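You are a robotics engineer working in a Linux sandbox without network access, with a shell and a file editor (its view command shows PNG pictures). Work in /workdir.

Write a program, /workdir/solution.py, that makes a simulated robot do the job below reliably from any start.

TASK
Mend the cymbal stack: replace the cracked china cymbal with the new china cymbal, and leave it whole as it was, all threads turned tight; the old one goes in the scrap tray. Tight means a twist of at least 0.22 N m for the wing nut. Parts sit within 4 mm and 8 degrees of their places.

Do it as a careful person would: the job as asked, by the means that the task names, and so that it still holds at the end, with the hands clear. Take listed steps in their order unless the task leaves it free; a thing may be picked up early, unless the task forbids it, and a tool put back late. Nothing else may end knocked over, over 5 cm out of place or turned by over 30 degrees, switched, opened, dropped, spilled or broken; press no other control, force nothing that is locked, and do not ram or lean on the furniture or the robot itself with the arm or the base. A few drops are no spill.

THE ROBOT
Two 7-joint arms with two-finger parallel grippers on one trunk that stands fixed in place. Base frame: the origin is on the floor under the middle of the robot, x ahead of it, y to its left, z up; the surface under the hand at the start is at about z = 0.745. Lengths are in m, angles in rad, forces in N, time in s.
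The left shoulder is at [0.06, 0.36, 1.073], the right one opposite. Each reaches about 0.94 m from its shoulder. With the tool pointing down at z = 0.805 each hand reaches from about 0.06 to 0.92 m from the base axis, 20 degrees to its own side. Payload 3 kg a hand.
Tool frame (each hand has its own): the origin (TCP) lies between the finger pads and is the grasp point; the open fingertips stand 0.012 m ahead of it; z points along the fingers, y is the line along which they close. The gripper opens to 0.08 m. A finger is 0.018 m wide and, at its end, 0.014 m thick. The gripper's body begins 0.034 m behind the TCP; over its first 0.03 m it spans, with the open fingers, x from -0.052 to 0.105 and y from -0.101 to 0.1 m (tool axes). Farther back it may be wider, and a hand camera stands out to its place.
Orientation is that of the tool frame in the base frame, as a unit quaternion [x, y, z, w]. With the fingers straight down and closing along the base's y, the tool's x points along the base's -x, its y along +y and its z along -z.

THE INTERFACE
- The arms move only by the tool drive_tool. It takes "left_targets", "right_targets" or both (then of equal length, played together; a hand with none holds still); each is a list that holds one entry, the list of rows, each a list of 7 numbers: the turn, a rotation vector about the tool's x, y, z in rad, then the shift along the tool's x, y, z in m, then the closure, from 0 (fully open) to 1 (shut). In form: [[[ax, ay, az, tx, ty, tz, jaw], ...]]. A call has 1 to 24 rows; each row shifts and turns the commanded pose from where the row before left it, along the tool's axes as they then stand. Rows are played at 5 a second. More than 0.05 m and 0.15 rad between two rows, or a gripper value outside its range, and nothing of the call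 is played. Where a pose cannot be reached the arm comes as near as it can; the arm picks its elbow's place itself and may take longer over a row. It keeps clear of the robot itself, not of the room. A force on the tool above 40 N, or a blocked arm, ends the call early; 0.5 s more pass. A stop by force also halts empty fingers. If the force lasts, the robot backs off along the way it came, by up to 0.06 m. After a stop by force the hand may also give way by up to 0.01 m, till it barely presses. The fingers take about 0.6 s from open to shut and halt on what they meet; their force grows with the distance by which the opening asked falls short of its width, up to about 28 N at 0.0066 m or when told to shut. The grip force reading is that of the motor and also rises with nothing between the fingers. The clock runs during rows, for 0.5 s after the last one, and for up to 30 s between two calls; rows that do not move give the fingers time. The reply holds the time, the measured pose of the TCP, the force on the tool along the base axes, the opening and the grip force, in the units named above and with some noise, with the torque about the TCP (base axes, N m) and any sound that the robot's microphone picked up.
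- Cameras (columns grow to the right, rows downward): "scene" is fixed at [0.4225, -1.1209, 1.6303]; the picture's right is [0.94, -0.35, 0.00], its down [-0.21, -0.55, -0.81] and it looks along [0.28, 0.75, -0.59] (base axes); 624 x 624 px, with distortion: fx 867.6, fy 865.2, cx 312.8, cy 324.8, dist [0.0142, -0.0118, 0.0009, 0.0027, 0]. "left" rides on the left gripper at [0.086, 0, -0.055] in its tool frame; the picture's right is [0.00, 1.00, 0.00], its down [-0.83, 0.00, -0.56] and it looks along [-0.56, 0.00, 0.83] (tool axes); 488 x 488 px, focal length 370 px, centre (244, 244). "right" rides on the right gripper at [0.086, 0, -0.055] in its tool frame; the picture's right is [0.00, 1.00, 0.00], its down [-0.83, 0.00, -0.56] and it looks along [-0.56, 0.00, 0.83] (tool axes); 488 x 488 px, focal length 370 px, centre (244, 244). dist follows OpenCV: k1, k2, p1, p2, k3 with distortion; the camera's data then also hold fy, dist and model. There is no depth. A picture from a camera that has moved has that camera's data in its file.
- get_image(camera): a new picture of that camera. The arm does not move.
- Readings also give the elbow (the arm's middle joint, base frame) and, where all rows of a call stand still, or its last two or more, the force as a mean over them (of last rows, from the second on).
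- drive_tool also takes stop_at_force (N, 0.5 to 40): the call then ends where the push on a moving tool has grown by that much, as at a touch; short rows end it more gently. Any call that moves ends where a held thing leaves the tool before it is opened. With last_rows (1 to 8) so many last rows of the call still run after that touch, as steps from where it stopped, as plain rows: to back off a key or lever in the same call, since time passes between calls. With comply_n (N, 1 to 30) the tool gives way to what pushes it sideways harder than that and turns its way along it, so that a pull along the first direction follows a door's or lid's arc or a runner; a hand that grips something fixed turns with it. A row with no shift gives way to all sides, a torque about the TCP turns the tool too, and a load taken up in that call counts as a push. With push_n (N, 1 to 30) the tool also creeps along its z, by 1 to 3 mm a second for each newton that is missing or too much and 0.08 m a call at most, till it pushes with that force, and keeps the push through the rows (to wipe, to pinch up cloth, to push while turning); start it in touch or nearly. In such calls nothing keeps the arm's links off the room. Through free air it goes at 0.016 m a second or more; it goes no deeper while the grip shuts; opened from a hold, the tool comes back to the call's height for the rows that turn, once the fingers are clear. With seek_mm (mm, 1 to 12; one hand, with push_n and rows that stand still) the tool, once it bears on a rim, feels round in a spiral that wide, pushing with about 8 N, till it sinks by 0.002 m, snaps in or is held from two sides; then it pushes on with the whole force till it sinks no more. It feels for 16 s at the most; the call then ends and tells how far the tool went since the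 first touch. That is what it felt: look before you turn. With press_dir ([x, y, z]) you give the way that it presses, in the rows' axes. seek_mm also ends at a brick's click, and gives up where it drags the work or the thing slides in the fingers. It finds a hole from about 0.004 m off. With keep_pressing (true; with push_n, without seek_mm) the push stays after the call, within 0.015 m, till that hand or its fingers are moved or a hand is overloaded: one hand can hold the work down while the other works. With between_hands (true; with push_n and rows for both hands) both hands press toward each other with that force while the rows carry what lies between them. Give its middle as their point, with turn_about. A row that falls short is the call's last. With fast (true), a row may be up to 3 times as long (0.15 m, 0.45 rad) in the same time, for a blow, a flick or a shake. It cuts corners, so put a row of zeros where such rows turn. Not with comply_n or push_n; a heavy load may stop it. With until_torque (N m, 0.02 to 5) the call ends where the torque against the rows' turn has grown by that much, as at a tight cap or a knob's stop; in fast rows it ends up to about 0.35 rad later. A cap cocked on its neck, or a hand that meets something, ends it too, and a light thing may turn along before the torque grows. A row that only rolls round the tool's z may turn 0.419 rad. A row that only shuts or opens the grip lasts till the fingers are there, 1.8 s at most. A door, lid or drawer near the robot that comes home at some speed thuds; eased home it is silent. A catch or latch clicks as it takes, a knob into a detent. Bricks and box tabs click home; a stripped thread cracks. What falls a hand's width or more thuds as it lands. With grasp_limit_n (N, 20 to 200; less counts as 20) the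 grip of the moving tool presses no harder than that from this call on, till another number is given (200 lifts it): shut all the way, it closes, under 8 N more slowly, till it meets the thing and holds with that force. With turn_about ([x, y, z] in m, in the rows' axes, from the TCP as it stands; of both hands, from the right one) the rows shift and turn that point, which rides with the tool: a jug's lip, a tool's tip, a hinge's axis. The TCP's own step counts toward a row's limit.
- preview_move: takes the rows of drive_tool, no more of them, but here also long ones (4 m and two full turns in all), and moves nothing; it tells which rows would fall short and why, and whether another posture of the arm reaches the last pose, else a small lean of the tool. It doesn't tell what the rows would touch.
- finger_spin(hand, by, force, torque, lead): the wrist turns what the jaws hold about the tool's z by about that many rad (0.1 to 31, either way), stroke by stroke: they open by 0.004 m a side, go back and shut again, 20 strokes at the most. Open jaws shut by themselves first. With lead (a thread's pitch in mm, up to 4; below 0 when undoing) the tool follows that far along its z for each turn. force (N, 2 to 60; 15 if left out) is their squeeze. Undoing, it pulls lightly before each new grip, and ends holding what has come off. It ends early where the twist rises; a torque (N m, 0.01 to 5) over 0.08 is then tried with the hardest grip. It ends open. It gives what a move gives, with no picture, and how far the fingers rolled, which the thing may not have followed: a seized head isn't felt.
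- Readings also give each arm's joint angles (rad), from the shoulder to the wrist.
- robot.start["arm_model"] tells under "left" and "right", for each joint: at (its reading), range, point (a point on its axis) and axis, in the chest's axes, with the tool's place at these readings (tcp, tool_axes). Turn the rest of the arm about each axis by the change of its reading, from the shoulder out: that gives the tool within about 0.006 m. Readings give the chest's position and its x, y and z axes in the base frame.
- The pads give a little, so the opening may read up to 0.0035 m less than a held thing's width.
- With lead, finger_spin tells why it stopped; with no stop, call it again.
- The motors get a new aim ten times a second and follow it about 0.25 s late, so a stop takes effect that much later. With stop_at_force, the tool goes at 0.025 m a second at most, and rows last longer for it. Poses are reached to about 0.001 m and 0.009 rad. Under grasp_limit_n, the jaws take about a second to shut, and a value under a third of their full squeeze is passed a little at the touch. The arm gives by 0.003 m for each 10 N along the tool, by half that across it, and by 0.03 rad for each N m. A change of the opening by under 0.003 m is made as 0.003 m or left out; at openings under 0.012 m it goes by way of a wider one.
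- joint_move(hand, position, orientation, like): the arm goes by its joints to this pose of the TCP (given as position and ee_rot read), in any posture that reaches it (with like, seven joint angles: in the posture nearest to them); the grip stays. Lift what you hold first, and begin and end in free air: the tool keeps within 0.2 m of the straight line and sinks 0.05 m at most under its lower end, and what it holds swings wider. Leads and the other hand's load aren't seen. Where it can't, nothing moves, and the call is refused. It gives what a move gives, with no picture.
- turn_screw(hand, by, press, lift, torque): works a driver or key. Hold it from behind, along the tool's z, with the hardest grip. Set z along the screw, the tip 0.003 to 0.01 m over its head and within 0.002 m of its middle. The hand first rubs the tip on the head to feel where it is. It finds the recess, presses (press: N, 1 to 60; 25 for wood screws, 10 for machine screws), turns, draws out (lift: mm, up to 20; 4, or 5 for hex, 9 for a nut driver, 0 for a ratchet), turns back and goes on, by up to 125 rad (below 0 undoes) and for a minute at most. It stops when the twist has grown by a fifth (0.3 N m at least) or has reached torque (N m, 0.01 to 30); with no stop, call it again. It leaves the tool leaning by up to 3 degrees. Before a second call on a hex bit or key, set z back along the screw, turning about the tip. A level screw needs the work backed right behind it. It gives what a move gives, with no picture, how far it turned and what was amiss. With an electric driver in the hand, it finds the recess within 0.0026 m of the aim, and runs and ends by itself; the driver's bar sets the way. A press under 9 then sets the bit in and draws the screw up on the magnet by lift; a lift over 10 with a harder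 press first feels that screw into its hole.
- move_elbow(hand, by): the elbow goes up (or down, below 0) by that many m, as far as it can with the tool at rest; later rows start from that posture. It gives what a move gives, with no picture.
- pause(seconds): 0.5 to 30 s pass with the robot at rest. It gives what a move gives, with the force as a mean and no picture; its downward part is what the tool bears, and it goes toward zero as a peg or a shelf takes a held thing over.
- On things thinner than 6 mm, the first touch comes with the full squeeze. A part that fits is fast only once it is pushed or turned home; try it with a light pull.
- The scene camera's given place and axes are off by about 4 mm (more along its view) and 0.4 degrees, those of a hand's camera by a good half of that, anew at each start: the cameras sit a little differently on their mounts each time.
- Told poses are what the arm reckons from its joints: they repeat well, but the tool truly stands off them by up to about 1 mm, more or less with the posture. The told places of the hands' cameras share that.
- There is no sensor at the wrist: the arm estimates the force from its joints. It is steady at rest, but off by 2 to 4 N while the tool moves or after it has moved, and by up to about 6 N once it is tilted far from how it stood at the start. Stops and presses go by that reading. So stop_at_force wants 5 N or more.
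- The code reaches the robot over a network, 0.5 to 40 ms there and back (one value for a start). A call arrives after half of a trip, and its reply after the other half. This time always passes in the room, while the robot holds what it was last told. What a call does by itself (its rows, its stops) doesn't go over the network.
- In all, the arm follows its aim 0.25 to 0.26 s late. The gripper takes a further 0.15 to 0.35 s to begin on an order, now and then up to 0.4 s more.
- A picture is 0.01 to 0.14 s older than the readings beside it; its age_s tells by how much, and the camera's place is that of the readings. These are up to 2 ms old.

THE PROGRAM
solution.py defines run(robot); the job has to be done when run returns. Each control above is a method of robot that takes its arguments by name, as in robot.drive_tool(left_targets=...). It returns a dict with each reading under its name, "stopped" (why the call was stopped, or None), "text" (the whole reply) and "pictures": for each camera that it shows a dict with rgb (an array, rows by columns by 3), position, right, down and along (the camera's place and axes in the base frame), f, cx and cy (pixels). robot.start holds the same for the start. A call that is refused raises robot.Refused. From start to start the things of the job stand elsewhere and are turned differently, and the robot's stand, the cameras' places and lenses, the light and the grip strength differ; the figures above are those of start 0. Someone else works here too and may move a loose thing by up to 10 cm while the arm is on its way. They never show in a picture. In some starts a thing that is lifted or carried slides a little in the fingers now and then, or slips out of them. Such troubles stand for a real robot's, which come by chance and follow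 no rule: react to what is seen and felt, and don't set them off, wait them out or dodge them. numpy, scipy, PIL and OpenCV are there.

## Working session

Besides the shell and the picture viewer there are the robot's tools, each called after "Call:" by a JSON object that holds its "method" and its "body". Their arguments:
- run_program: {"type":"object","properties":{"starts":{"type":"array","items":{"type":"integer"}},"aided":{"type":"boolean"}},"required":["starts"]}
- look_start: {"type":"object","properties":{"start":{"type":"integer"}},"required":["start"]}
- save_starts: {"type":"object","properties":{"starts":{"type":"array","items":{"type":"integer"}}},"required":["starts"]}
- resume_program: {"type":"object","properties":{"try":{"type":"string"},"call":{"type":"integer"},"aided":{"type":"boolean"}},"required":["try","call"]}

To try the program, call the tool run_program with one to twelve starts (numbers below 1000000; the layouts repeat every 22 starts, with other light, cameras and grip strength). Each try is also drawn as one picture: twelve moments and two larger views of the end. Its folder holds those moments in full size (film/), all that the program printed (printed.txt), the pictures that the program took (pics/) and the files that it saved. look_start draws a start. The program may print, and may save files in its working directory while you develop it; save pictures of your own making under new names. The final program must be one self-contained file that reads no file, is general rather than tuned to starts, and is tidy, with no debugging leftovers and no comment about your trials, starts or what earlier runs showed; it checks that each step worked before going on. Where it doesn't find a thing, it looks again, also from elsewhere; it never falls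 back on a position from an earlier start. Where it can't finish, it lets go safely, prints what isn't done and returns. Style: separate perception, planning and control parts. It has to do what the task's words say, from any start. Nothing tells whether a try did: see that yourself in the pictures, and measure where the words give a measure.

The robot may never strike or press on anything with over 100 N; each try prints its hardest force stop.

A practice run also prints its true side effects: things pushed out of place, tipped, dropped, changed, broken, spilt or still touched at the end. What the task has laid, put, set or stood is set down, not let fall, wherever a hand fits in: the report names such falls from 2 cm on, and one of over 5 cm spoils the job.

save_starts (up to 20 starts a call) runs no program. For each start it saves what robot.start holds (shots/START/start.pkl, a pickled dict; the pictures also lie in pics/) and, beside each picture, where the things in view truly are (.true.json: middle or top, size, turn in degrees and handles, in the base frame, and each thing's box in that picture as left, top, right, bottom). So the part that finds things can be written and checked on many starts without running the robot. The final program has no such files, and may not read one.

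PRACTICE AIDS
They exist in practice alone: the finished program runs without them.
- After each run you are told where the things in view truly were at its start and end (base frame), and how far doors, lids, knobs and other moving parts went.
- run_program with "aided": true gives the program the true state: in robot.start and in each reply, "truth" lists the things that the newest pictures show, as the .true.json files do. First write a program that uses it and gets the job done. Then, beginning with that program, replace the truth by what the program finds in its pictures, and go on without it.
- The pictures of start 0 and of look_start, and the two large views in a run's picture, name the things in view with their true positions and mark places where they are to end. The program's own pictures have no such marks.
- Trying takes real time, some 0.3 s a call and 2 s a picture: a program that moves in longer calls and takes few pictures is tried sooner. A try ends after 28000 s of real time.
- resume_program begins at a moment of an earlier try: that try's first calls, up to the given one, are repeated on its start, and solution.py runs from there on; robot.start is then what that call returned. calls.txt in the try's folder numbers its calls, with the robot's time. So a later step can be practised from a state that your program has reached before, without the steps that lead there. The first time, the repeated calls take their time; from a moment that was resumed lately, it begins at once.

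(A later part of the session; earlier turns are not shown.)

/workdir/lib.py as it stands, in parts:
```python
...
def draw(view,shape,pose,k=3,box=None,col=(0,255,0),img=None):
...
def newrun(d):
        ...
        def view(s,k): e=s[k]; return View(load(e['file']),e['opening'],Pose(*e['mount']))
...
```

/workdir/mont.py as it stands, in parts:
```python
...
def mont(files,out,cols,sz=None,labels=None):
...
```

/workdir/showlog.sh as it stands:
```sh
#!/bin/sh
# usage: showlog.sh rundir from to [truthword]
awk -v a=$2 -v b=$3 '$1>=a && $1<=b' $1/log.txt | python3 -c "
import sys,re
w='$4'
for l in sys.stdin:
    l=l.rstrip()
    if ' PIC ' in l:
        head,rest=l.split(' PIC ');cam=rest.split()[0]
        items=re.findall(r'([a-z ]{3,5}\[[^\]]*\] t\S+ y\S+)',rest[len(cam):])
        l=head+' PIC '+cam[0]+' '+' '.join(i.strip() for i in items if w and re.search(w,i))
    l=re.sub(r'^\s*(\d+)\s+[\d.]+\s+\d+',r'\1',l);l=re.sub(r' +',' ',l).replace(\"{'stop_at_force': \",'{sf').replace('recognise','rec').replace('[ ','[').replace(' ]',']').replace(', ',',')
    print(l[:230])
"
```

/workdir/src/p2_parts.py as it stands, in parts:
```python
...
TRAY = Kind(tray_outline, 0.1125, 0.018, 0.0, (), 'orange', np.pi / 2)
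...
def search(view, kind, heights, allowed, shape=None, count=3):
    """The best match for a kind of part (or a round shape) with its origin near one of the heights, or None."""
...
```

```bash
cd /workdir && ./showlog.sh runs/018_start16 119 135 felt | cut -c1-200; echo; ./showlog.sh runs/018_start16 281 322 felt | cut -c1-170;  echo; ./showlog.sh runs/018_start21 126 131 felt | cut -c1-200; ./showlog.sh runs/018_start26 131 136 felt | cut -c1-200
```

```text
119 PIC l felt[785,95,845] t0 y-90.0
119 fit rec_rod [786.4 95.1 867.4] d [0.5 0.1 0.] tilt 0.0 yaw 0 score 0.72 seen 0.91
119 fit rec_rod [786.8 94.7 867.4] d [0.4 -0.4 0.] tilt 0.0 yaw 0 score 0.71 seen 1.00
119 fit rec [786.4 95.1 854.3] d [-0.4 0.4 -0.1] tilt 0.0 yaw 0 score 0.71 seen 1.00
119 >> reach_round top felt
120 l 1 [781.8 95.8 917.4] y-3.49 F [-1.2,0.0,0.1] Mz -0.06 w 0.0611 0.1
121 l 2 [781.4 96.7 917.6] y-3.49 F [-0.7,0.2,1.3] Mz -0.06 w 0.0611 0.0
122 l 14 [782.3 96.1 854.3] y-3.49 F [-0.8,0.0,-0.4] Mz -0.1 w 0.0611 0.0 {sf8}
123 PIC l felt[785,95,845] t0 y-90.0
123 fit rec [786.7 94.8 854.5] d [0.3 -0.3 0.3] tilt 0.0 yaw 0 score 0.67 seen 1.00
124 l 1 [783. 96.1 854.6] y-3.49 F [-1.5,-0.5,-0.6] Mz -0.12 w 0.031 1.9 ['stopped in row 1 (left hand): the held thing left the tool; the commanded pose is now the ']
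124 >> lift top felt
125 l 10 [783.1 96.1 895.5] y-3.49 F [-1.3,-0.3,-0.5] Mz -0.02 w 0.0323 0.1 {sf10}
126 PIC l felt[785,95,845] t0 y-81.0
126 !! SETBACK the top felt has slipped out of the fingers
126 >> free_hand
127 l 1 [783.1 96. 895.4] y-3.49 F [-1.4,-0.3,-0.6] Mz -0.01 w 0.0799 0.1
128 l 5 [782.6 96.6 914.7] y-3.49 F [-0.7,-0.2,-0.4] Mz -0.07 w 0.0799 0.0 {sf12}
128 >> free_hand
128 >> locate top felt
128 >> sight_stack
129 l 2 [783. 95.9 917.3] y-3.49 F [-2.6,1.2,-0.9] Mz -0.09 w 0.0799 0.0
130 PIC l felt[785,95,845] t0 y-81.0
130 fit rec_rod [786.6 95. 867.4] d [-0.2 0.3 0.] tilt 0.0 yaw 0 score 0.69 seen 0.99
130 fit rec_rod [787. 94.7 867.4] d [0.3 -0.3 0.] tilt 0.0 yaw 0 score 0.69 seen 1.00
130 fit rec [786.8 94.8 854.3] d [-0.1 0.2 -0.1] tilt 0.0 yaw 0 score 0.70 seen 1.00
130 >> reach_round top felt
131 l 1 [783. 96. 917.3] y-3.50 F [-1.6,0.1,-1.1] Mz -0.07 w 0.0597 0.1
132 l 2 [781.9 95.8 917.4] y-3.49 F [-1.8,-0.2,-0.4] Mz -0.16 w 0.0597 0.0
133 l 14 [782. 96.7 853.8] y-3.49 F [-1.1,1.2,0.5] Mz 0.02 w 0.0597 0.1 {sf8}
134 PIC l felt[785,95,845] t0 y-81.0
134 fit rec [786.8 94.5 854.6] d [-0. -0.3 0.2] tilt 0.0 yaw 0 score 0.68 seen 1.00
135 l 2 [782.4 96. 853.6] y-3.49 F [-1.5,1.8,0.3] Mz -0.05 w 0.0597 0.1

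281 l 18 [631.7 375.8 762.9] y-3.12 F [-1.3,-1.5,0.9] Mz 0.0 w 0.0601 0.2 {sf8}
282 PIC l felt[635,375,754] t0 y-60.0 felt[754,400,754] t0 y-57.0
282 fit rec [636.3 375. 763.8] d [0.4 -0.3 0.8] tilt 0.0 yaw -179 score 0.75 seen 1.00
283 l 2 [631.8 375.3 763.3] y-3.12 F [-0.3,-1.8,0.5] Mz -0.02 w 0.0601 0.0
284 l 2 [631.8 375.3 763.3] y-3.12 F [-0.4,-1.8,0.5] Mz -0.02 w 0.0601 0.0
285 l 2 [631. 375.3 764.2] y-3.12 F [-0.9,-0.9,-0.1] Mz -0.08 w 0.0601 0.0
286 l 1 [630.9 375.3 764.4] y-3.12 F [-0.9,-1.0,0.0] Mz -0.08 w 0.0274 15.1 ['stopped in row 1 (left hand): the held thing left the tool; the commanded pose is now the ']
286 !! SETBACK the grip on the middle felt is not as wide as it should be
286 >> free_hand
287 l 1 [630.9 375.4 764.4] y-3.12 F [-0.9,-1.0,-0.1] Mz -0.07 w 0.0799 0.1
288 l 24 [630.6 374.3 881.5] y-3.12 F [-0.3,0.8,-0.8] Mz -0.1 w 0.0799 0.1 {sf12}
289 l 8 [630.7 374. 915.8] y-3.12 F [-2.3,-0.9,-1.1] Mz -0.1 w 0.0799 0.1 {sf12}
289 >> free_hand
289 >> put_on middle felt
289 >> sight_stack
290 l 12 [782.3 95.9 916.7] y-3.49 F [-1.2,-0.5,0.3] Mz -0.09 w 0.0799 0.0
291 PIC l felt[785,95,805] t0 y-90.0 felt[754,400,754] t0 y-57.0
291 fit rec_rod [785.5 95. 867.4] d [-1.1 0.4 0.] tilt 0.0 yaw 0 score 0.64 seen 0.98
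291 fit rec_rod [786.7 94.7 867.4] d [1.2 -0.3 0.] tilt 0.0 yaw 0 score 0.62 seen 1.00
291 >> locate middle felt
292 l 12 [631.9 375.1 842.4] y-3.11 F [0.1,0.1,0.2] Mz -0.11 w 0.0799 0.1
293 PIC l felt[634,375,754] t0 y-59.0 felt[754,400,754] t0 y-57.0
293 fit rec [635.7 375.6 763.] d [-0.5 0.5 -0.8] tilt 0.0 yaw -179 score 0.80 seen 1.00
293 >> reach_round middle felt
294 l 1 [631.9 375.2 842.4] y-3.11 F [0.1,-0.1,0.2] Mz -0.09 w 0.0597 0.1
295 l 2 [631. 375.4 842.4] y-3.11 F [-1.5,-0.3,0.1] Mz -0.16 w 0.0597 0.0
296 l 17 [632.1 374.7 762.9] y-3.11 F [-2.2,0.3,0.5] Mz -0.1 w 0.0597 0.0 {sf8}
297 PIC l felt[634,375,754] t0 y-59.0 felt[754,400,754] t0 y-57.0
297 fit rec [636. 375.3 763.9] d [0.3 -0.3 0.9] tilt 0.0 yaw -179 score 0.74 seen 1.00
298 l 2 [631.9 375.8 762.8] y-3.11 F [-1.4,-0.5,0.7] Mz -0.05 w 0.0597 0.0
299 l 2 [631.9 374.6 763.8] y-3.11 F [-1.8,-0.4,-0.7] Mz -0.05 w 0.0597 0.1
300 l 2 [631.4 375.9 764.] y-3.11 F [-0.7,-0.5,-0.3] Mz -0.01 w 0.0597 0.0
301 l 1 [630.7 375.3 764.2] y-3.11 F [-0.8,0.0,-0.4] Mz -0.04 w 0.0314 3.9 ['stopped in row 1 (left hand): the held thing left the tool; the commanded pose is now the ']
301 >> lift middle felt
302 l 9 [630.4 375.6 803.] y-3.11 F [0.1,0.2,1.1] Mz -0.01 w 0.0314 4.0 {sf10}
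303 PIC l felt[633,376,793] t0 y-59.0 felt[754,400,754] t0 y-57.0
303 fit rec [635.2 375.4 803.2] d [-0.8 0.1 0.6] tilt 0.8 yaw -179 score 0.68 seen 0.82
303 >> thread_on middle felt
303 >> aim_at_rod middle felt
304 l 13 [742. 110.6 898.8] y-3.49 F [-1.5,-0.3,0.4] Mz -0.22 w 0.0314 3.8
305 PIC l felt[785,95,805] t0 y-90.0 felt[745,110,888] t0 y-80.0 felt[754,400,754] t0 y-57.0
305 fit rec [746.7 109.1 898.9] d [0. -0. 0.1] tilt 1.3 yaw 160 score 0.69 seen 0.82
305 fit rec_rod [785.5 94.8 867.4] d [-1.2 0. 0.] tilt 0.0 yaw 0 score 0.66 seen 0.88
305 fit rec_rod [786.1 94.6 867.4] d [0.6 -0.2 0.] tilt 0.0 yaw 0 score 0.66 seen 1.00
306 l 4 [781.3 96.6 897.8] y-3.49 F [-2.1,-0.5,0.4] Mz -0.09 w 0.0314 3.8
307 l 2 [781.7 95.5 894.7] y-3.49 F [-1.4,0.7,0.0] Mz -0.11 w 0.0314 3.8 {sf8}
308 PIC l felt[784,94,884] t0 y-80.0 felt[754,400,754] t0 y-57.0
308 fit rec [786.1 94.1 894.8] d [-0.1 0. -0.3] tilt 1.5 yaw 160 score 0.70 seen 0.82
309 l 2 [782.1 95.7 888.2] y-3.49 F [-1.6,0.6,0.5] Mz -0.11 w 0.0314 3.1
310 l 7 [781.5 96.7 877.9] y-3.49 F [-0.7,0.2,0.9] Mz 0.06 w 0.0314 3.9 {sf6}
311 PIC l felt[784,95,867] t0 y-80.0 felt[754,400,754] t0 y-57.0
311 fit rec [785.8 95.1 877.2] d [-0. 0. -0.1] tilt 1.8 yaw 160 score 0.68 seen 0.82
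312 l 10 [781.8 96.4 835.3] y-3.49 F [-1.8,0.1,1.8] Mz -0.1 w 0.0314 3.8 {sf8}
313 l 1 [781.7 96.5 835.1] y-3.49 F [-2.5,-0.5,0.8] Mz -0.04 w 0.0604 0.0
313 >> sight_stack
314 l 4 [780.8 94.8 917.7] y-3.49 F [-2.1,0.4,1.1] Mz -0.13 w 0.0604 0.0
315 PIC l felt[784,95,825] t0 y-79.0 felt[754,400,754] t0 y-57.0
315 fit rec_rod [785.8 94.8 867.4] d [-0.2 0.2 0.] tilt 0.0 yaw 0 score 0.63 seen 0.93
315 fit rec_rod [786.7 94.4 867.4] d [0.8 -0.4 0.] tilt 0.0 yaw 0 score 0.65 seen 1.00
315 fit rec [785.8 95.1 831.3] d [-0.9 0.7 -3.] tilt 5.4 yaw 0 score 0.70 seen 1.00
315 !! SETBACK the middle felt does not sit in its place
315 >> free_hand
316 l 1 [780.8 94.8 917.5] y-3.50 F [-0.5,0.2,-0.4] Mz -0.11 w 0.0799 0.0
316 >> free_hand
316 >> put_on middle felt
316 >> sight_stack
317 l 2 [782.5 96.5 917.4] y-3.49 F [-1.4,-0.3,-0.7] Mz -0.06 w 0.0799 0.0
318 PIC l felt[784,95,825] t0 y-79.0 felt[754,400,754] t0 y-57.0
318 fit rec_rod [785.6 94.9 867.4] d [-1. 0.5 0.] tilt 0.0 yaw 0 score 0.64 seen 0.97
318 fit rec_rod [786.9 94.6 867.4] d [1.3 -0.3 0.] tilt 0.0 yaw 0 score 0.68 seen 1.00
318 >> locate middle felt
319 l 2 [782.5 95.6 914.2] y-3.49 F [-1.0,-0.6,-0.6] Mz 0.0 w 0.0799 0.1
320 PIC l felt[784,95,825] t0 y-79.0 felt[754,400,754] t0 y-57.0
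320 fit rec [785.6 95.4 833.2] d [-1.1 1. -1.2] tilt 0.0 yaw 0 score 0.70 seen 1.00
320 >> reach_round middle felt
321 l 1 [782.5 95.5 914.1] y-3.48 F [-1.4,-0.3,0.1] Mz -0.05 w 0.0601 0.2
322 l 2 [781.1 97.3 914.5] y-3.50 F [-1.4,-0.1,-0.4] Mz -0.11 w 0.0601 0.1

126 l 2 [782.1 144.2 854.] y-3.44 F [0.0,0.6,-0.7] Mz 0.46 w 0.0582 0.1
127 l 2 [782.3 145.6 854.4] y-3.44 F [0.2,0.5,-0.8] Mz 0.42 w 0.0582 0.0
128 l 1 [782.2 145.5 854.6] y-3.44 F [0.2,0.7,-0.7] Mz 0.37 w 0.029 23.2 ['stopped in row 1 (left hand): the held thing left the tool; the commanded pose is now the ']
128 >> lift top felt
129 l 10 [782. 145.5 895.1] y-3.44 F [0.4,1.5,-1.8] Mz 0.03 w 0.0315 0.1 {sf10}
130 PIC l felt[785,145,845] t0 y-90.0
130 !! SETBACK the top felt has slipped out of the fingers
130 >> free_hand
131 l 1 [782. 145.5 895.1] y-3.44 F [0.5,1.4,-1.9] Mz 0.04 w 0.08 0.0
131 l 2 [781.9 97.1 853.9] y-3.49 F [1.6,-0.8,-2.5] Mz -0.09 w 0.0585 0.0
132 l 1 [782. 97.1 854.] y-3.49 F [1.6,-0.6,-2.5] Mz -0.1 w 0.0335 2.5
132 >> lift top felt
133 l 10 [782.3 96.2 876.6] y-3.49 F [0.0,-0.5,-2.4] Mz -0.26 w 0.0293 0.0 {sf10} ['stopped in row 6 (left hand): the held thing left the tool; the commanded pose is now the ']
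134 l 10 [782. 97.5 894.5] y-3.50 F [-2.8,-1.7,-2.9] Mz 0.06 w 0.032 0.2 {sf10}
135 PIC l felt[785,95,845] t0 y-89.0
135 !! SETBACK the top felt has slipped out of the fingers
135 >> free_hand
136 l 1 [782. 97.4 894.5] y-3.50 F [-2.8,-1.7,-2.9] Mz 0.06 w 0.08 0.1
```

```bash
cd /workdir && for d in runs/018_start*; do echo "== $d"; grep -B1 -A2 ">> lift .* felt" $d/log.txt | grep " l " | awk '{$1=$1};1' | sed -E "s/^([0-9]+) [0-9.]+ [0-9]+ l ([0-9]+) \[[^]]*\] y[-0-9.]+ F \[([^]]*)\] Mz [-0-9.]+ w/\1 F \3 w/; s/\{'stop_at_force': 10\}//; s/\['stopped in (row [0-9]+).*/STOP \1/" | paste -sd'|' ; done | cut -c1-420; grep -l "w 0.02[0-9]" runs/0[01]*/printed.txt | head; grep -h -A2 "w 0.02[0-9]" runs/00*/printed.txt | cut -c1-200 | head -30
```

```text
== runs/018_start15
129 F 1.3, -1.3, 0.3 w 0.0327 2.8|130 F 0.1, -1.4, -2.0 w 0.0327 2.0 |166 F -0.3, -0.7, -2.4 w 0.0327 3.2|167 F -1.5, -1.3, -1.1 w 0.0327 3.0 |277 F -0.5, 0.2, -1.2 w 0.0327 2.3|278 F -0.1, -1.1, -2.4 w 0.0327 2.2 |330 F -1.7, -1.0, 1.4 w 0.0327 2.3|331 F -0.1, -1.3, -1.0 w 0.0327 3.0 
== runs/018_start16
124 F -1.5, -0.5, -0.6 w 0.031 1.9 STOP row 1|125 F -1.3, -0.3, -0.5 w 0.0323 0.1 |138 F -0.7, 1.1, 1.3 w 0.033 4.2|139 F -0.7, 0.1, 0.2 w 0.0333 4.4 |178 F -2.2, -0.2, -0.1 w 0.0327 2.7|179 F -0.5, 1.0, 0.2 w 0.0327 3.7 |301 F -0.8, 0.0, -0.4 w 0.0314 3.9 STOP row 1|302 F 0.1, 0.2, 1.1 w 0.0314 4.0 |328 F -1.5, 0.3, 1.0 w 0.0304 6.0 STOP row 1|329 F -1.8, -0.6, 1.9 w 0.0304 5.5 |383 F -1.7, 0.2, -0.6 w 0.0323 2.4|38
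== runs/018_start17
123 F -0.2, 0.0, 2.0 w 0.0322 3.7|124 F -0.9, -0.4, 0.7 w 0.0322 2.8 |159 F -1.6, -0.9, 1.8 w 0.0326 2.4|160 F -2.7, 0.1, 0.7 w 0.0326 2.9 |270 F -0.7, -0.2, 2.0 w 0.0326 2.4|271 F -1.1, -1.0, 1.5 w 0.0326 2.3 |322 F -0.6, -0.5, 1.6 w 0.0326 2.5|323 F -3.1, -0.4, 1.8 w 0.0326 2.6 
== runs/018_start18
126 F -0.5, 0.4, 0.2 w 0.0326 2.9|127 F -0.6, -0.8, -0.7 w 0.0328 2.3 |161 F -0.7, -0.5, 1.4 w 0.0326 2.8|162 F 0.6, 0.3, -0.3 w 0.0326 3.1 |337 F -1.2, 0.0, 1.3 w 0.0326 2.8|338 F -1.4, 0.4, -0.6 w 0.0326 2.7 |391 F -1.4, 0.1, 0.4 w 0.0326 1.9|392 F -0.2, -0.3, -2.1 w 0.0326 2.7 
== runs/018_start19
117 F 0.0, 3.2, -0.7 w 0.0324 3.4|118 F -0.7, 2.8, -2.3 w 0.0324 3.3 |154 F 1.5, 4.4, 0.3 w 0.0326 2.4|155 F 1.0, 2.6, -3.2 w 0.0329 3.2 |264 F -0.2, 4.3, 0.9 w 0.0329 3.5|265 F -0.3, 5.2, -3.9 w 0.0329 3.2 |313 F 0.8, 3.9, -0.2 w 0.0329 2.9|314 F 1.9, 3.3, -2.0 w 0.0329 2.8 
== runs/018_start20
123 F 1.0, 2.1, 3.0 w 0.0311 4.7 STOP row 1|124 F -0.6, 1.6, 2.0 w 0.0311 4.8 |159 F 0.5, 2.8, 3.2 w 0.0322 3.6|160 F -0.1, 3.2, 1.6 w 0.0322 3.3  STOP row 2|161 F -0.2, 0.6, 2.0 w 0.0322 2.9 |284 F -1.1, 1.3, 2.3 w 0.0328 2.8|285 F -1.0, 1.2, 2.6 w 0.0328 2.9 |335 F -1.8, 2.8, 1.4 w 0.0328 3.4|336 F -0.4, 2.0, 1.2 w 0.0328 2.9 
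== runs/018_start21
128 F 0.2, 0.7, -0.7 w 0.029 23.2 STOP row 1|129 F 0.4, 1.5, -1.8 w 0.0315 0.1 |139 F 0.2, -0.5, 0.0 w 0.0329 2.8|140 F -1.2, 1.2, -2.1 w 0.0329 2.4 |173 F -0.1, 0.4, -1.6 w 0.0324 3.0|174 F 0.4, 0.7, -1.9 w 0.0324 3.5 |282 F 1.1, 0.8, -0.5 w 0.0324 3.5|283 F -0.3, 0.3, -1.3 w 0.0324 3.4 |329 F 0.7, 1.1, -1.8 w 0.0324 2.9|330 F 1.4, 2.2, -0.8 w 0.0324 2.9 
== runs/018_start22
131 F 1.8, 0.0, 0.2 w 0.0331 2.8|132 F 1.8, 0.5, -2.1 w 0.0331 3.1 |169 F 1.4, 0.6, 0.0 w 0.0331 3.0|170 F 2.1, 0.7, -2.0 w 0.0331 3.3 |275 F 2.9, 0.5, -0.2 w 0.0334 3.8|276 F 1.7, 0.9, -2.6 w 0.0331 2.6 |327 F 2.8, 0.8, -2.4 w 0.0331 3.8|328 F 1.2, 2.2, -1.8 w 0.0327 3.9 
== runs/018_start23
130 F -1.6, -1.0, 1.3 w 0.0331 2.4|131 F -1.0, -1.4, -0.5 w 0.0328 2.3 |169 F -0.4, -2.1, 0.3 w 0.033 2.8|170 F -2.9, -1.5, -0.3 w 0.0328 2.0 
== runs/018_start24
132 F -0.6, -1.3, 0.0 w 0.0332 3.3|133 F -0.1, -2.6, -3.0 w 0.0331 2.8 |168 F -0.2, -0.1, -2.5 w 0.033 3.4|169 F -0.6, -0.5, -4.0 w 0.0329 3.4 
== runs/018_start25
130 F 2.0, -1.3, 2.3 w 0.0333 2.9|131 F -0.2, -1.1, -0.3 w 0.033 2.2 |167 F 1.3, -0.4, 1.6 w 0.033 3.3|168 F -0.3, 1.6, 0.6 w 0.033 3.0 
== runs/018_start26
132 F 1.6, -0.6, -2.5 w 0.0335 2.5|133 F 0.0, -0.5, -2.4 w 0.0293 0.0  STOP row 6|134 F -2.8, -1.7, -2.9 w 0.032 0.2 |144 F 0.2, -0.9, -0.7 w 0.0331 2.2|145 F -0.2, 0.3, -1.8 w 0.0331 2.7 |182 F -0.3, 1.4, -1.5 w 0.0331 2.9|183 F -1.6, -0.8, -0.9 w 0.0331 2.4 |341 F 0.8, -0.7, 0.4 w 0.0331 3.1|342 F -0.2, -1.8, -2.3 w 0.0328 2.3 |390 F 0.8, -0.9, -0.4 w 0.0331 3.0|391 F -0.2, -1.5, -2.9 w 0.0331 2.7 
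runs/006_start2/printed.txt
runs/010_start2/printed.txt
l grip 225.5 [0.8351 0.1945 0.8513] F [1.4, -2.5, 0.5] M [0.3, 0.4, 0.04] w 0.0281 44.2 []
   TRUTH [('cymbal felt', [0.835, 0.195, 0.845], 0, -90.0), ('new china cymbal', [0.86, -0.05, 0.796], 0, -90.0), ('small bell cymbal', [0.835, 0.195, 0.823], 0, -90.0), ('wing nut', [0.685, 0.276, 0.
l move [ 0.9  0.3 -0.3] 227.9 [0.8359 0.1953 0.8947] F [1.3, -0.2, -17.7] M [0.14, 0.23, 0.04] w 0.0284 43.9 []
   TRUTH [('cymbal felt', [0.835, 0.196, 0.889], 0, -90.0), ('new china cymbal', [0.86, -0.05, 0.796], 0, -90.0), ('small bell cymbal', [0.835, 0.196, 0.861], 0, -91.0), ('wing nut', [0.685, 0.276, 0.
l move [ 20.1 -25.    1.5] 230.1 [0.7251 0.34   0.8962] F [-1.0, -0.7, -6.0] M [0.25, -0.05, 0.17] w 0.0262 44.2 ['stops so far: 1, the hardest at 50 N', 'stopped in row 9 (left hand): the force on th
l move [ 16.9 -21.6 102.2] 231.1 [0.7219 0.3434 0.8742] F [0.9, -1.5, 0.2] M [0.23, 0.16, 0.17] w 0.0235 44.2 ['stops so far: 2, the hardest at 64 N', 'stopped in row 3 (left hand): the force on the t
   TRUTH [('cymbal felt', [0.72, 0.34, 0.816], 0, -103.0), ('cymbal felt', [0.721, 0.344, 0.868], 0, -90.0), ('new china cymbal', [0.86, -0.05, 0.796], 0, -90.0), ('small bell cymbal', [0.721, 0.34, 0
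l move [ 16.8 -21.3 121. ] 232.1 [0.7218 0.3437 0.873 ] F [1.5, -1.5, 1.7] M [0.38, 0.21, 0.08] w 0.0235 43.7 ['heard: thud', 'stops so far: 2, the hardest at 64 N', "stopped in row 3 (left hand): the
l grip 234.4 [0.7216 0.3434 0.8721] F [1.1, -1.6, 1.4] M [0.35, 0.16, 0.17] w 0.0702 0.0 ['stops so far: 2, the hardest at 64 N']
l move [ 6.7 -6.6 25.1] 236.1 [0.7117 0.3584 0.8351] F [2.0, 0.7, 4.9] M [-0.05, 0.12, 0.17] w 0.0702 0.1 ['stops so far: 3, the hardest at 64 N', 'stopped in row 4 (left hand): the force on the tool 
--
l grip 285.1 [0.7152 0.3358 0.8236] F [-2.4, -0.6, 15.6] M [0.14, 0.23, 0.1] w 0.0289 41.7 ['stops so far: 3, the hardest at 64 N']
   TRUTH [('cymbal felt', [0.714, 0.336, 0.816], 0, -107.0), ('cymbal felt', [0.727, 0.458, 0.754], 180, 121.0), ('new china cymbal', [0.86, -0.05, 0.796], 0, -90.0), ('small bell cymbal', [0.705, 0.4
l move [-0.1  0.9 -9.9] 287.6 [0.7139 0.3369 0.9001] F [-1.3, -0.2, -6.8] M [0.07, 0.16, 0.2] w 0.027 34.4 ['stops so far: 3, the hardest at 64 N']
   TRUTH [('cymbal felt', [0.71, 0.338, 0.815], 1, -113.0), ('cymbal felt', [0.711, 0.337, 0.882], 1, -116.0), ('cymbal felt', [0.727, 0.458, 0.754], 180, 121.0), ('new china cymbal', [0.86, -0.05, 0.
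l move [ 0.  -1.3  2.5] 290.1 [0.67   0.0737 0.9026] F [0.8, 1.8, -1.3] M [-0.05, 0.1, 0.15] w 0.0232 40.7 ['stops so far: 3, the hardest at 64 N']
l move [ 0.   1.6 -0.4] 291.6 [0.67   0.0766 0.7856] F [0.7, -0.1, -0.7] M [0.16, 0.23, 0.16] w 0.0232 40.9 ['stops so far: 3, the hardest at 64 N']
   TRUTH [('cymbal felt', [0.668, 0.077, 0.767], 1, -116.0), ('cymbal felt', [0.727, 0.458, 0.754], 180, 121.0), ('new china cymbal', [0.86, -0.05, 0.796], 0, -90.0), ('small bell cymbal', [0.705, 0.4
l move [1.  0.4 6.9] 293.2 [0.671  0.0754 0.7729] F [1.1, 0.0, 0.5] M [0.27, 0.19, 0.11] w 0.0232 40.7 ['stops so far: 3, the hardest at 64 N', "stopped in row 6 (left hand): the force on the tool cha
l grip 294.7 [0.6709 0.0754 0.7729] F [1.3, -0.3, 0.0] M [0.27, 0.22, 0.11] w 0.0702 0.2 ['stops so far: 3, the hardest at 64 N']
l move [ 0.2  0.2 -0.4] 295.9 [0.6702 0.0752 0.8236] F [1.9, -0.4, 1.2] M [0.22, 0.31, -0.01] w 0.0702 0.0 ['stops so far: 3, the hardest at 64 N']
```

```bash
cd /workdir && python3 - <<'EOF'
from lib import *
fs=[]
for s,ks in ((23,(202,224,250)),(24,(222,)),(25,(222,)),(26,(285,))):
    r=newrun(f'runs/018_start{s}')
    for k in ks:
        v=r.view(k);m=search(v,TRAY,[0.775],anywhere)
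        fs.append(draw(v,tray_outline,m.pose,k=2,box=150))
mont(fs,'m1.png',3)
EOF
```

```text
(no output)
```

View /workdir/m1.png

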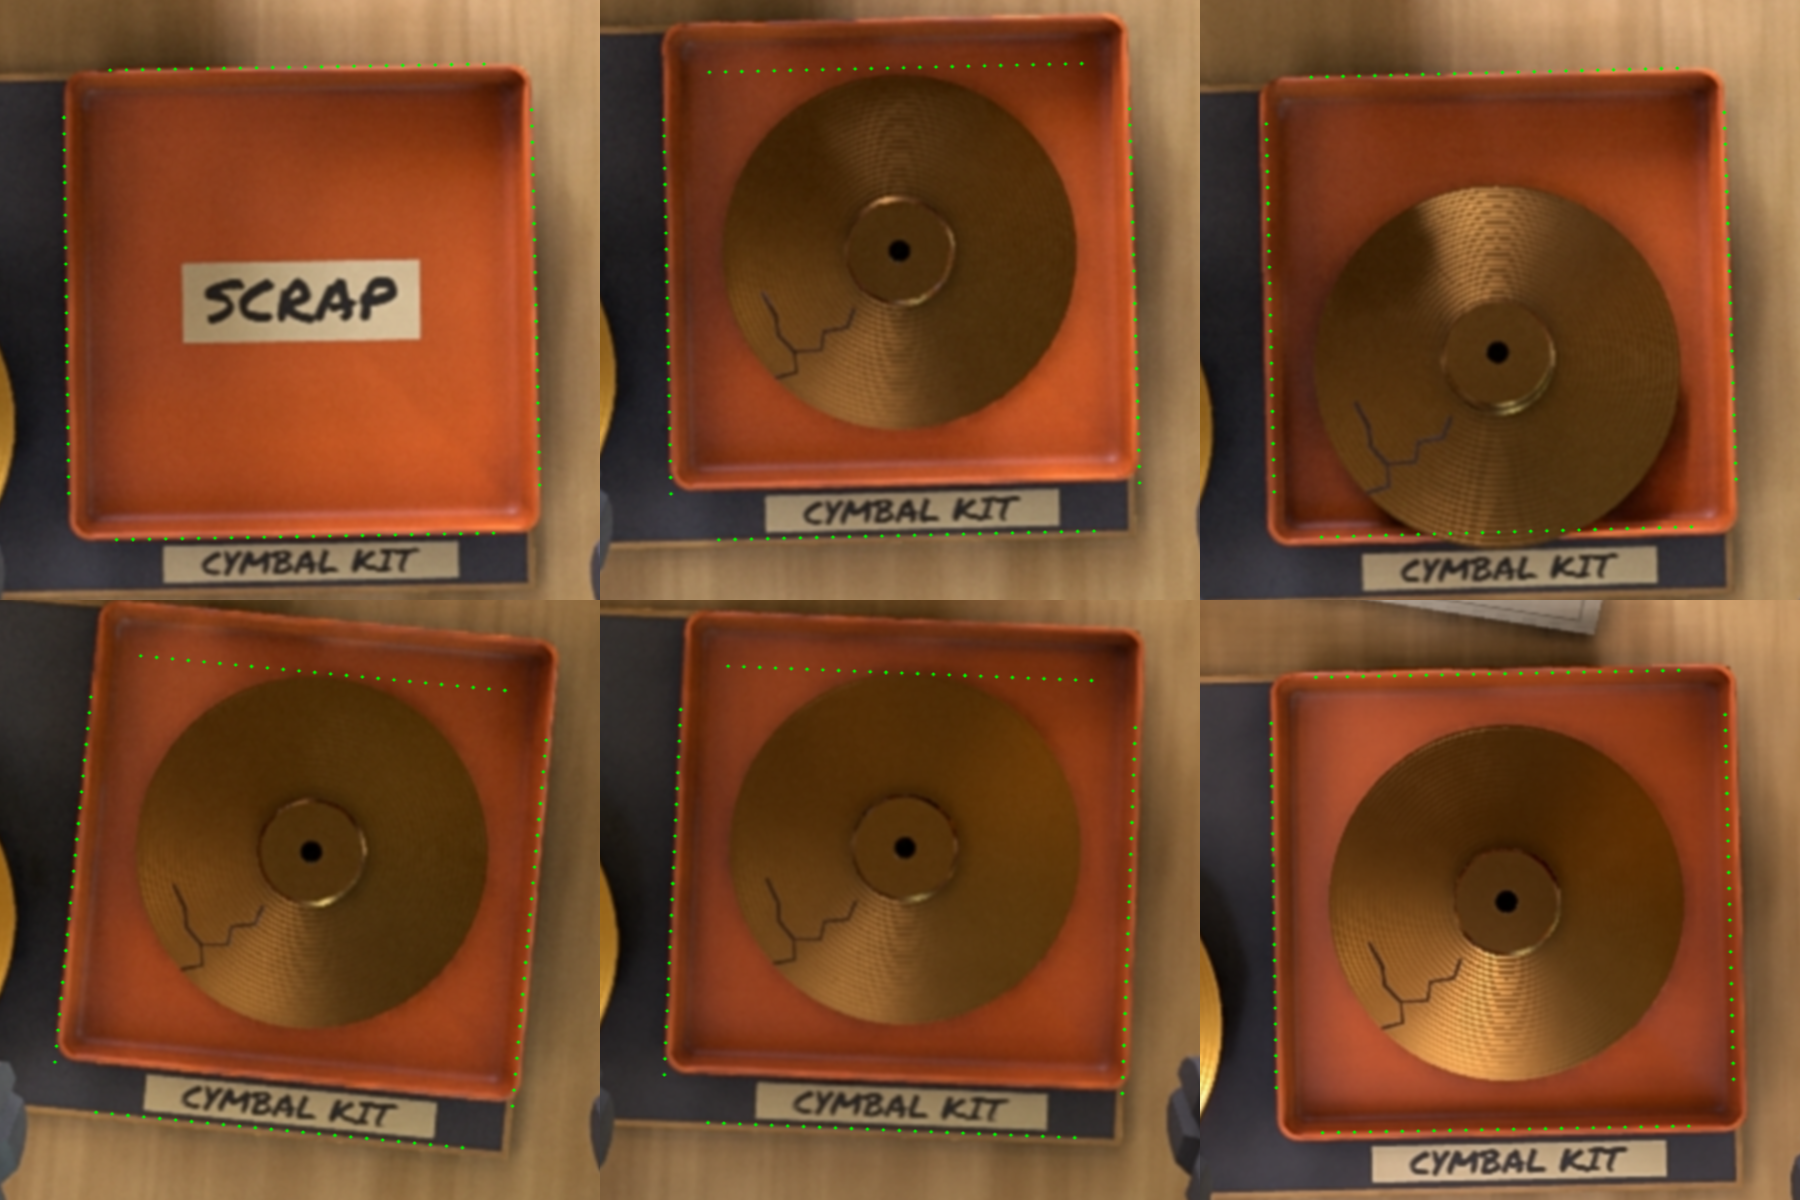

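```bash
cd /workdir && ./showlog.sh runs/018_start18 313 333 felt | cut -c1-200; echo; ./showlog.sh runs/018_start20 262 281 felt | grep -v " l [0-9]" | cut -c1-200; echo;  ./showlog.sh runs/018_start26 410 452 wing | cut -c1-170; echo; grep -n -B8 -A8 "stopped.*force on" runs/018_start22/log.txt | grep -v PIC | cut -c1-260 | head -40
```

```text
313 PIC l felt[785,95,805] t0 y-90.0 felt[755,400,754] t0 y-67.0
313 fit rec_rod [783.7 96.6 866.3] d [-1. 1.5 0.] tilt 0.0 yaw 0 score 0.60 seen 1.00
313 fit rec_rod [784.5 95.4 866.3] d [0.9 -1.2 0.] tilt 0.0 yaw 0 score 0.69 seen 1.00
313 >> locate middle felt
314 l 12 [629.7 374.3 842.3] y-3.11 F [-0.5,-1.0,0.5] Mz -0.02 w 0.08 0.2
315 PIC l felt[635,375,754] t0 y-68.0 felt[755,400,754] t0 y-67.0
315 fit rec [634.2 375.8 762.9] d [-0.2 0.1 -0.5] tilt 0.0 yaw -178 score 0.79 seen 1.00
315 >> reach_round middle felt
316 l 1 [629.8 374.3 842.4] y-3.11 F [-0.4,-1.0,0.6] Mz -0.02 w 0.06 0.1
317 l 2 [630.4 375.1 842.5] y-3.11 F [-0.9,-1.9,-0.8] Mz 0.08 w 0.06 0.1
318 l 17 [631.6 375.2 762.2] y-3.11 F [-1.3,0.9,2.1] Mz 0.02 w 0.06 0.0 {sf8}
319 PIC l felt[683,457,754] t0 y-66.0 felt[755,400,754] t0 y-67.0
319 fit rec [629.2 372.7 763.7] d [-5.1 -3.1 0.8] tilt 0.0 yaw -178 score 0.14 seen 0.86
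319 !! SETBACK the middle felt is not between the fingers
319 >> free_hand
320 l 1 [631.5 375.2 762.3] y-3.11 F [-1.3,0.9,1.9] Mz 0.02 w 0.08 0.1
321 l 24 [630.9 375.6 879.] y-3.11 F [-0.7,0.3,-1.2] Mz 0.14 w 0.08 0.0 {sf12}
322 l 8 [630.8 376. 913.9] y-3.11 F [-1.5,-0.3,-1.2] Mz 0.03 w 0.08 0.1 {sf12}
322 >> free_hand
322 >> put_on middle felt
322 >> sight_stack
323 l 12 [780. 94.7 916.] y-3.49 F [-0.9,0.7,-1.1] Mz -0.02 w 0.08 0.1
324 PIC l felt[785,95,805] t0 y-90.0 felt[755,400,754] t0 y-67.0
324 fit rec_rod [783.9 96.6 866.3] d [-0.6 1.2 0.] tilt 0.0 yaw 0 score 0.61 seen 1.00
324 fit rec_rod [784.7 95.4 866.3] d [0.7 -1.1 0.] tilt 0.0 yaw 0 score 0.67 seen 1.00
324 >> locate middle felt
325 l 12 [631.9 375.8 841.4] y-3.12 F [0.7,0.0,1.1] Mz -0.01 w 0.08 0.0
326 PIC l felt[683,457,754] t0 y-66.0 felt[755,400,754] t0 y-67.0
326 fit rec [636.8 380.8 764.7] d [2.6 5. 1.9] tilt 0.0 yaw -178 score 0.10 seen 1.00
327 l 8 [595.3 373.3 1044.5] y-3.11 F [-0.7,-0.2,1.5] Mz 0.0 w 0.08 0.1
328 PIC l felt[683,457,754] t0 y-66.0 felt[755,400,754] t0 y-67.0
328 search 0.0175 (array([682.5,457.8,761.5]),0,0,0.72)
329 l 9 [679.6 456. 841.1] y-2.99 F [-2.1,-0.1,-0.3] Mz 0.12 w 0.08 0.1
330 PIC l felt[683,457,754] t0 y-66.0 felt[755,400,754] t0 y-67.0
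330 fit rec [682.5 457.4 762.7] d [0. -0.5 1.3] tilt 0.0 yaw 0 score 0.79 seen 1.00
330 >> reach_round middle felt
331 l 1 [679.5 455.9 841.2] y-2.99 F [-2.0,0.1,-0.4] Mz 0.11 w 0.06 0.1
332 l 2 [678.9 457. 841.2] y-2.98 F [-1.7,0.0,0.9] Mz 0.07 w 0.06 0.0
333 l 17 [680.3 456.1 762.5] y-2.98 F [-1.2,-0.2,0.9] Mz -0.03 w 0.06 0.0 {sf8}

263 PIC l felt[635,474,754] t0 y-66.0 felt[755,499,754] t0 y-66.0
263 fit rec [635.5 475. 764.4] d [0.1 -0.2 0.3] tilt 0.0 yaw -169 score 0.79 seen 1.00
263 >> reach_round middle felt
267 PIC l felt[696,448,754] t0 y-67.0 felt[755,499,754] t0 y-66.0
267 fit rec [634.4 470.6 764.9] d [-1. -4.4 0.6] tilt 0.0 yaw -169 score 0.09 seen 1.00
267 !! SETBACK the middle felt is not between the fingers
267 >> free_hand
270 >> free_hand
270 >> put_on middle felt
270 >> sight_stack
272 PIC l felt[786,194,805] t0 y-90.0 felt[755,499,754] t0 y-66.0
272 fit rec_rod [785. 194.5 867.4] d [-0.8 -0.1 0.] tilt 0.0 yaw 0 score 0.66 seen 0.98
272 fit rec_rod [785.9 194.5 867.4] d [0.8 0. 0.] tilt 0.0 yaw 0 score 0.63 seen 1.00
272 >> locate middle felt
274 PIC l felt[696,448,754] t0 y-67.0 felt[755,499,754] t0 y-66.0
274 fit rec [633.8 472. 762.8] d [-1.6 -3. -1.6] tilt 0.0 yaw -169 score 0.07 seen 1.00
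276 PIC l felt[696,448,754] t0 y-67.0 felt[755,499,754] t0 y-66.0
276 search 0.0175 (array([697.1,448.4,764.]),0,0,0.73)
278 PIC l felt[696,448,754] t0 y-67.0 felt[755,499,754] t0 y-66.0
278 fit rec [696.6 448. 763.9] d [-0.5 -0.3 -0.2] tilt 0.0 yaw 0 score 0.78 seen 1.00
278 >> reach_round middle felt

410 l 1 [749.2 305.8 839.4] y-3.22 F [0.5,-0.3,-1.6] Mz -0.16 w 0.0569 0.0
411 l 24 [754.9 306.1 840.1] y-0.48 F [-0.1,-0.5,-2.4] Mz -0.14 w 0.0569 0.2
412 l 6 [755.4 305.9 839.6] y-0.03 F [-0.7,-0.7,-1.4] Mz -0.11 w 0.0569 0.1
413 l 17 [755.8 305.6 759.9] y-0.03 F [-0.8,0.8,-0.6] Mz 0.02 w 0.0569 0.1 {sf8}
414 PIC l wing [755,305,756] t0 y-1.0
414 fit rec [754. 305.2 759.2] d [-0.6 0.2 2.1] tilt 0.0 yaw 180 score 0.65 seen 1.00
415 l 2 [753.5 305.7 761.7] y-0.01 F [-0.3,-0.8,-1.8] Mz -0.09 w 0.0569 0.0
416 l 2 [754.5 306.3 761.7] y-0.01 F [-0.1,-0.3,-1.2] Mz -0.1 w 0.0569 0.0
417 l 1 [754.5 306.3 761.6] y-0.01 F [0.1,-0.4,-1.3] Mz -0.11 w 0.014 23.1
417 >> lift wing nut
418 l 9 [754.4 306.6 802.2] y-0.01 F [0.2,1.1,-0.5] Mz -0.05 w 0.014 22.4 {sf10}
419 PIC l wing [755,306,796] t0 y-1.0
419 fit rec [755.7 306. 798.5] d [1.7 0.5 -1.2] tilt 1.4 yaw 180 score 0.60 seen 0.79
419 >> thread_on wing nut
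419 >> aim_at_rod wing nut
420 l 11 [785.3 115.1 903.4] y-0.00 F [-0.7,2.2,-3.3] Mz -0.18 w 0.014 22.9
421 PIC l wing [786,115,898] t1 y0.0
421 fit rec [786.1 114.4 899.9] d [-0.2 -0.2 0.1] tilt 0.0 yaw -180 score 0.62 seen 0.80
421 fit rec_rod [784.5 94.5 866.7] d [-1.7 0.3 0.] tilt 0.0 yaw 0 score 0.51 seen 0.95
421 fit rec_rod [784.5 94.5 866.7] d [0.1 -0. 0.] tilt 0.0 yaw 0 score 0.63 seen 1.00
422 l 3 [784.1 95.1 897.] y0.01 F [-0.5,0.4,-3.0] Mz -0.1 w 0.014 22.7
423 l 2 [784.2 95.5 892.9] y-0.00 F [-0.1,1.3,-0.9] Mz -0.05 w 0.014 22.9 {sf8}
424 PIC l wing [784,95,887] t0 y0.0
424 fit rec [785.1 94.5 889.1] d [0.3 0. -0.2] tilt 1.1 yaw 180 score 0.63 seen 0.80
425 l 2 [782.9 95.2 887.7] y-0.00 F [0.5,1.3,-2.5] Mz 0.09 w 0.014 22.9
426 l 2 [784. 95.3 887.7] y-0.00 F [0.7,2.4,-2.7] Mz 0.06 w 0.014 23.2
427 l 6 [784. 95.7 882.7] y0.00 F [0.9,-1.9,-1.3] Mz 0.02 w 0.014 22.7 {sf6} ['stopped in row 6 (left hand): the force on the tool changed by as much as was asked; the c'
428 l 3 [784.2 95.3 879.8] y0.00 F [4.3,0.4,-0.4] Mz 0.07 w 0.014 22.4 {sf6}
429 PIC l wing [785,95,874] t1 y0.0
429 fit rec [785.9 94.4 875.7] d [0.6 0.1 -0.2] tilt 2.4 yaw -180 score 0.63 seen 0.80
430 l 2 [784.4 95. 878.4] y0.00 F [2.5,0.6,-1.7] Mz 0.1 w 0.014 23.2 {sf8}
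431 l 1 [783.5 95.3 878.8] y0.00 F [1.7,1.5,-0.2] Mz -0.02 w 0.0577 0.1
432 l 3 [784. 96. 878.3] y-0.45 F [0.4,2.0,-0.9] Mz -0.02 w 0.0577 0.0
433 PIC l wing [785,95,873] t0 y0.0
433 fit rec [787.1 93.6 873.9] d [1. -0.5 -0.4] tilt 2.3 yaw -178 score 0.55 seen 1.00
434 l 2 [785.5 94.7 876.3] y-0.42 F [-0.2,1.2,-2.1] Mz 0.02 w 0.0577 0.0
435 l 2 [786.6 94.7 876.4] y-0.42 F [1.1,0.5,-1.8] Mz -0.07 w 0.0577 0.0
436 l 2 [786.5 94.8 876.3] y-0.42 F [1.3,0.4,-1.8] Mz -0.08 w 0.0577 0.0
437 l 1 [785.9 94.8 876.2] y-0.42 F [1.3,1.0,-1.9] Mz -0.15 w 0.0226 23.1
437 !! SETBACK the grip on the wing nut is not as wide as it should be
437 >> free_hand
438 l 1 [785.9 94.8 876.2] y-0.42 F [1.2,1.0,-2.1] Mz -0.08 w 0.08 0.0
439 l 9 [785.9 94.8 915.2] y-0.42 F [-1.2,0.4,-3.0] Mz -0.15 w 0.08 0.1 {sf12}
439 >> free_hand
439 >> put_on_nut
439 >> locate wing nut
439 >> sight_stack
440 l 24 [783.1 96.7 915.8] y-3.15 F [-0.7,-0.8,-2.1] Mz -0.11 w 0.08 0.0
441 l 4 [782.2 96.1 915.6] y-3.49 F [-1.0,-0.9,2.3] Mz -0.04 w 0.08 0.0
442 PIC l wing [785,95,873] t0 y1.0
442 fit sight_stack [784.6 94.3 866.7] d [-1.2 0.2 0.] tilt 0.0 yaw 0 score 0.57 seen 0.99
442 search 0.023 (array([785.3,94.6,873.8]),2,0,0.59)
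442 >> reach_round wing nut
443 l 1 [782.2 96.3 915.9] y-3.49 F [-1.7,-1.1,2.4] Mz -0.05 w 0.0577 0.0
444 l 24 [785.3 95.9 915.6] y-0.67 F [1.3,1.9,-1.1] Mz -0.09 w 0.0577 0.0
445 l 7 [785.1 95.2 915.8] y0.04 F [0.5,-0.3,-0.7] Mz -0.12 w 0.0577 0.1
446 l 9 [785.7 95.5 876.8] y0.04 F [2.1,1.2,-1.6] Mz 0.01 w 0.0577 0.1 {sf8}
447 PIC l wing [785,95,873] t0 y1.0
447 fit rec [784.6 94.4 875.7] d [-0.7 -0.2 1.9] tilt 0.0 yaw 2 score 0.64 seen 1.00
448 l 2 [784.4 95.3 878.7] y0.03 F [-2.1,1.0,-1.9] Mz -0.21 w 0.0577 0.0
449 l 3 [784.6 95.1 877.9] y-0.42 F [-2.1,1.5,-1.4] Mz -0.15 w 0.0577 0.0
450 PIC l wing [785,95,873] t0 y1.0
450 fit rec [785.3 94.5 874.8] d [0.7 0.1 -0.9] tilt 0.0 yaw 2 score 0.60 seen 1.00
451 l 1 [784.7 95.3 878.2] y-0.42 F [0.8,1.7,-2.8] Mz -0.17 w 0.0148 23.4
452 l 8 [786.1 95.4 877.7] y-3.15 F [2.7,0.9,-2.8] Mz -0.14 w 0.0148 22.9 {'until_torque': 0.4}

178- 133  200.6  344 >> set_down
179- 134  203.8  348    l 13 [752.6 399.7 803.1] y-3.08 F [1.0, 0.7, -1.4] Mz 0.0 w 0.0331 3.2  
181- 135  203.8  348       fit recognise [756.  400.8 802.8] d [-0.   0.  -0.2] tilt 1.5 yaw -177 score 0.72 seen 0.82
182- 136  205.9  350    l 8 [752.6 399.3 769.8] y-3.08 F [1.8, 0.7, -1.1] Mz 0.06 w 0.0331 3.5 {'stop_at_force': 8} 
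184- 137  205.9  351       fit recognise [756.4 400.4 770.5] d [0.1 0.  0.5] tilt 1.4 yaw -177 score 0.71 seen 0.82
185- 138  207.7  353    l 6 [751.8 399.8 763. ] y-3.09 F [2.1, 0.6, 2.1] Mz 0.11 w 0.0331 2.6 {'stop_at_force': 8} 
186: 139  208.8  354    l 1 [750.9 399.9 760.8] y-3.08 F [1.6, 1.7, -0.4] Mz 0.15 w 0.0574 0.5  ['stopped in row 1 (left hand): the force on the tool passed its limit at 40 N (the readings']
188- 140  208.8  354       fit recognise [755.5 400.8 763.7] d [-0.1 -0.1 -0. ] tilt 0.0 yaw -177 score 0.71 seen 1.00
189- 141  210.0  355    l 3 [750.9 399.3 811. ] y-3.08 F [2.9, 0.5, -1.3] Mz 0.0 w 0.06 0.0  
190- 141  210.0  355 >> locate bell cymbal
191- 141  210.0  355 >> sight_stack
192- 142  212.9  357    l 12 [781.4  96.4 917.5] y-3.49 F [2.1, -0.3, -0.7] Mz 0.07 w 0.06 0.1  
194- 143  212.9  358       fit recognise_rod [785.5  96.  867.5] d [0.  0.6 0. ] tilt 0.0 yaw 0 score 0.64 seen 0.92
--
563- 356  490.0  630       fit recognise [785.7 115.5 899.7] d [-0.1 -0.2  0. ] tilt 2.6 yaw -179 score 0.59 seen 0.81
564- 356  490.0  630       fit recognise_rod [784.8  95.7 867.5] d [-0.9  0.1  0. ] tilt 0.0 yaw 0 score 0.49 seen 0.97
565- 356  490.0  630       fit recognise_rod [784.5  96.  867.5] d [-0.3  0.3  0. ] tilt 0.0 yaw 0 score 0.59 seen 1.00
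566- 357  491.2  631    l 3 [782.4  94.8 898.5] y0.00 F [-0.6, 0.9, -1.9] Mz 0.04 w 0.0141 21.4  
567- 358  492.1  632    l 2 [782.3  94.8 895.1] y0.00 F [-0.5, 0.5, 0.1] Mz 0.01 w 0.0141 21.4 {'stop_at_force': 8} 
569- 359  492.1  633       fit recognise [784.7  95.8 890.8] d [-0.  0. -0.] tilt 2.6 yaw -179 score 0.59 seen 0.81
570- 360  493.1  634    l 2 [781.5  95.1 888.6] y-0.00 F [0.1, 1.7, -0.4] Mz 0.02 w 0.0141 20.9  
571: 361  494.9  638    l 6 [782.5  94.8 883.9] y-0.01 F [0.2, 1.3, 1.5] Mz 0.14 w 0.0141 21.1 {'stop_at_force': 6} ['stopped in row 6 (left hand): the force on the tool changed by as much as was asked; the c']
572- 362  496.0  641    l 3 [782.5  94.8 883.6] y0.00 F [0.1, 0.8, 4.5] Mz 0.15 w 0.0141 20.7 {'stop_at_force': 6} 
574- 363  496.0  642       fit recognise [784.7  95.6 879.2] d [ 0.2 -0.1 -0.1] tilt 2.8 yaw -179 score 0.58 seen 0.80
575- 364  497.0  645    l 2 [781.6  95.2 886.4] y0.00 F [0.1, 1.5, 0.2] Mz 0.08 w 0.0141 20.4  
577- 365  497.0  645       fit recognise [783.9  96.3 882. ] d [ 0.   0.1 -0. ] tilt 2.9 yaw -179 score 0.57 seen 0.81
578- 366  498.0  646    l 2 [783.6  94.9 889.1] y0.00 F [-1.0, 2.9, 0.5] Mz -0.04 w 0.0141 20.6  
579- 367  499.7  649    l 6 [783.5  95.1 880.5] y0.00 F [0.7, 1.3, 1.0] Mz 0.09 w 0.0141 21.4 {'stop_at_force': 6} 
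```

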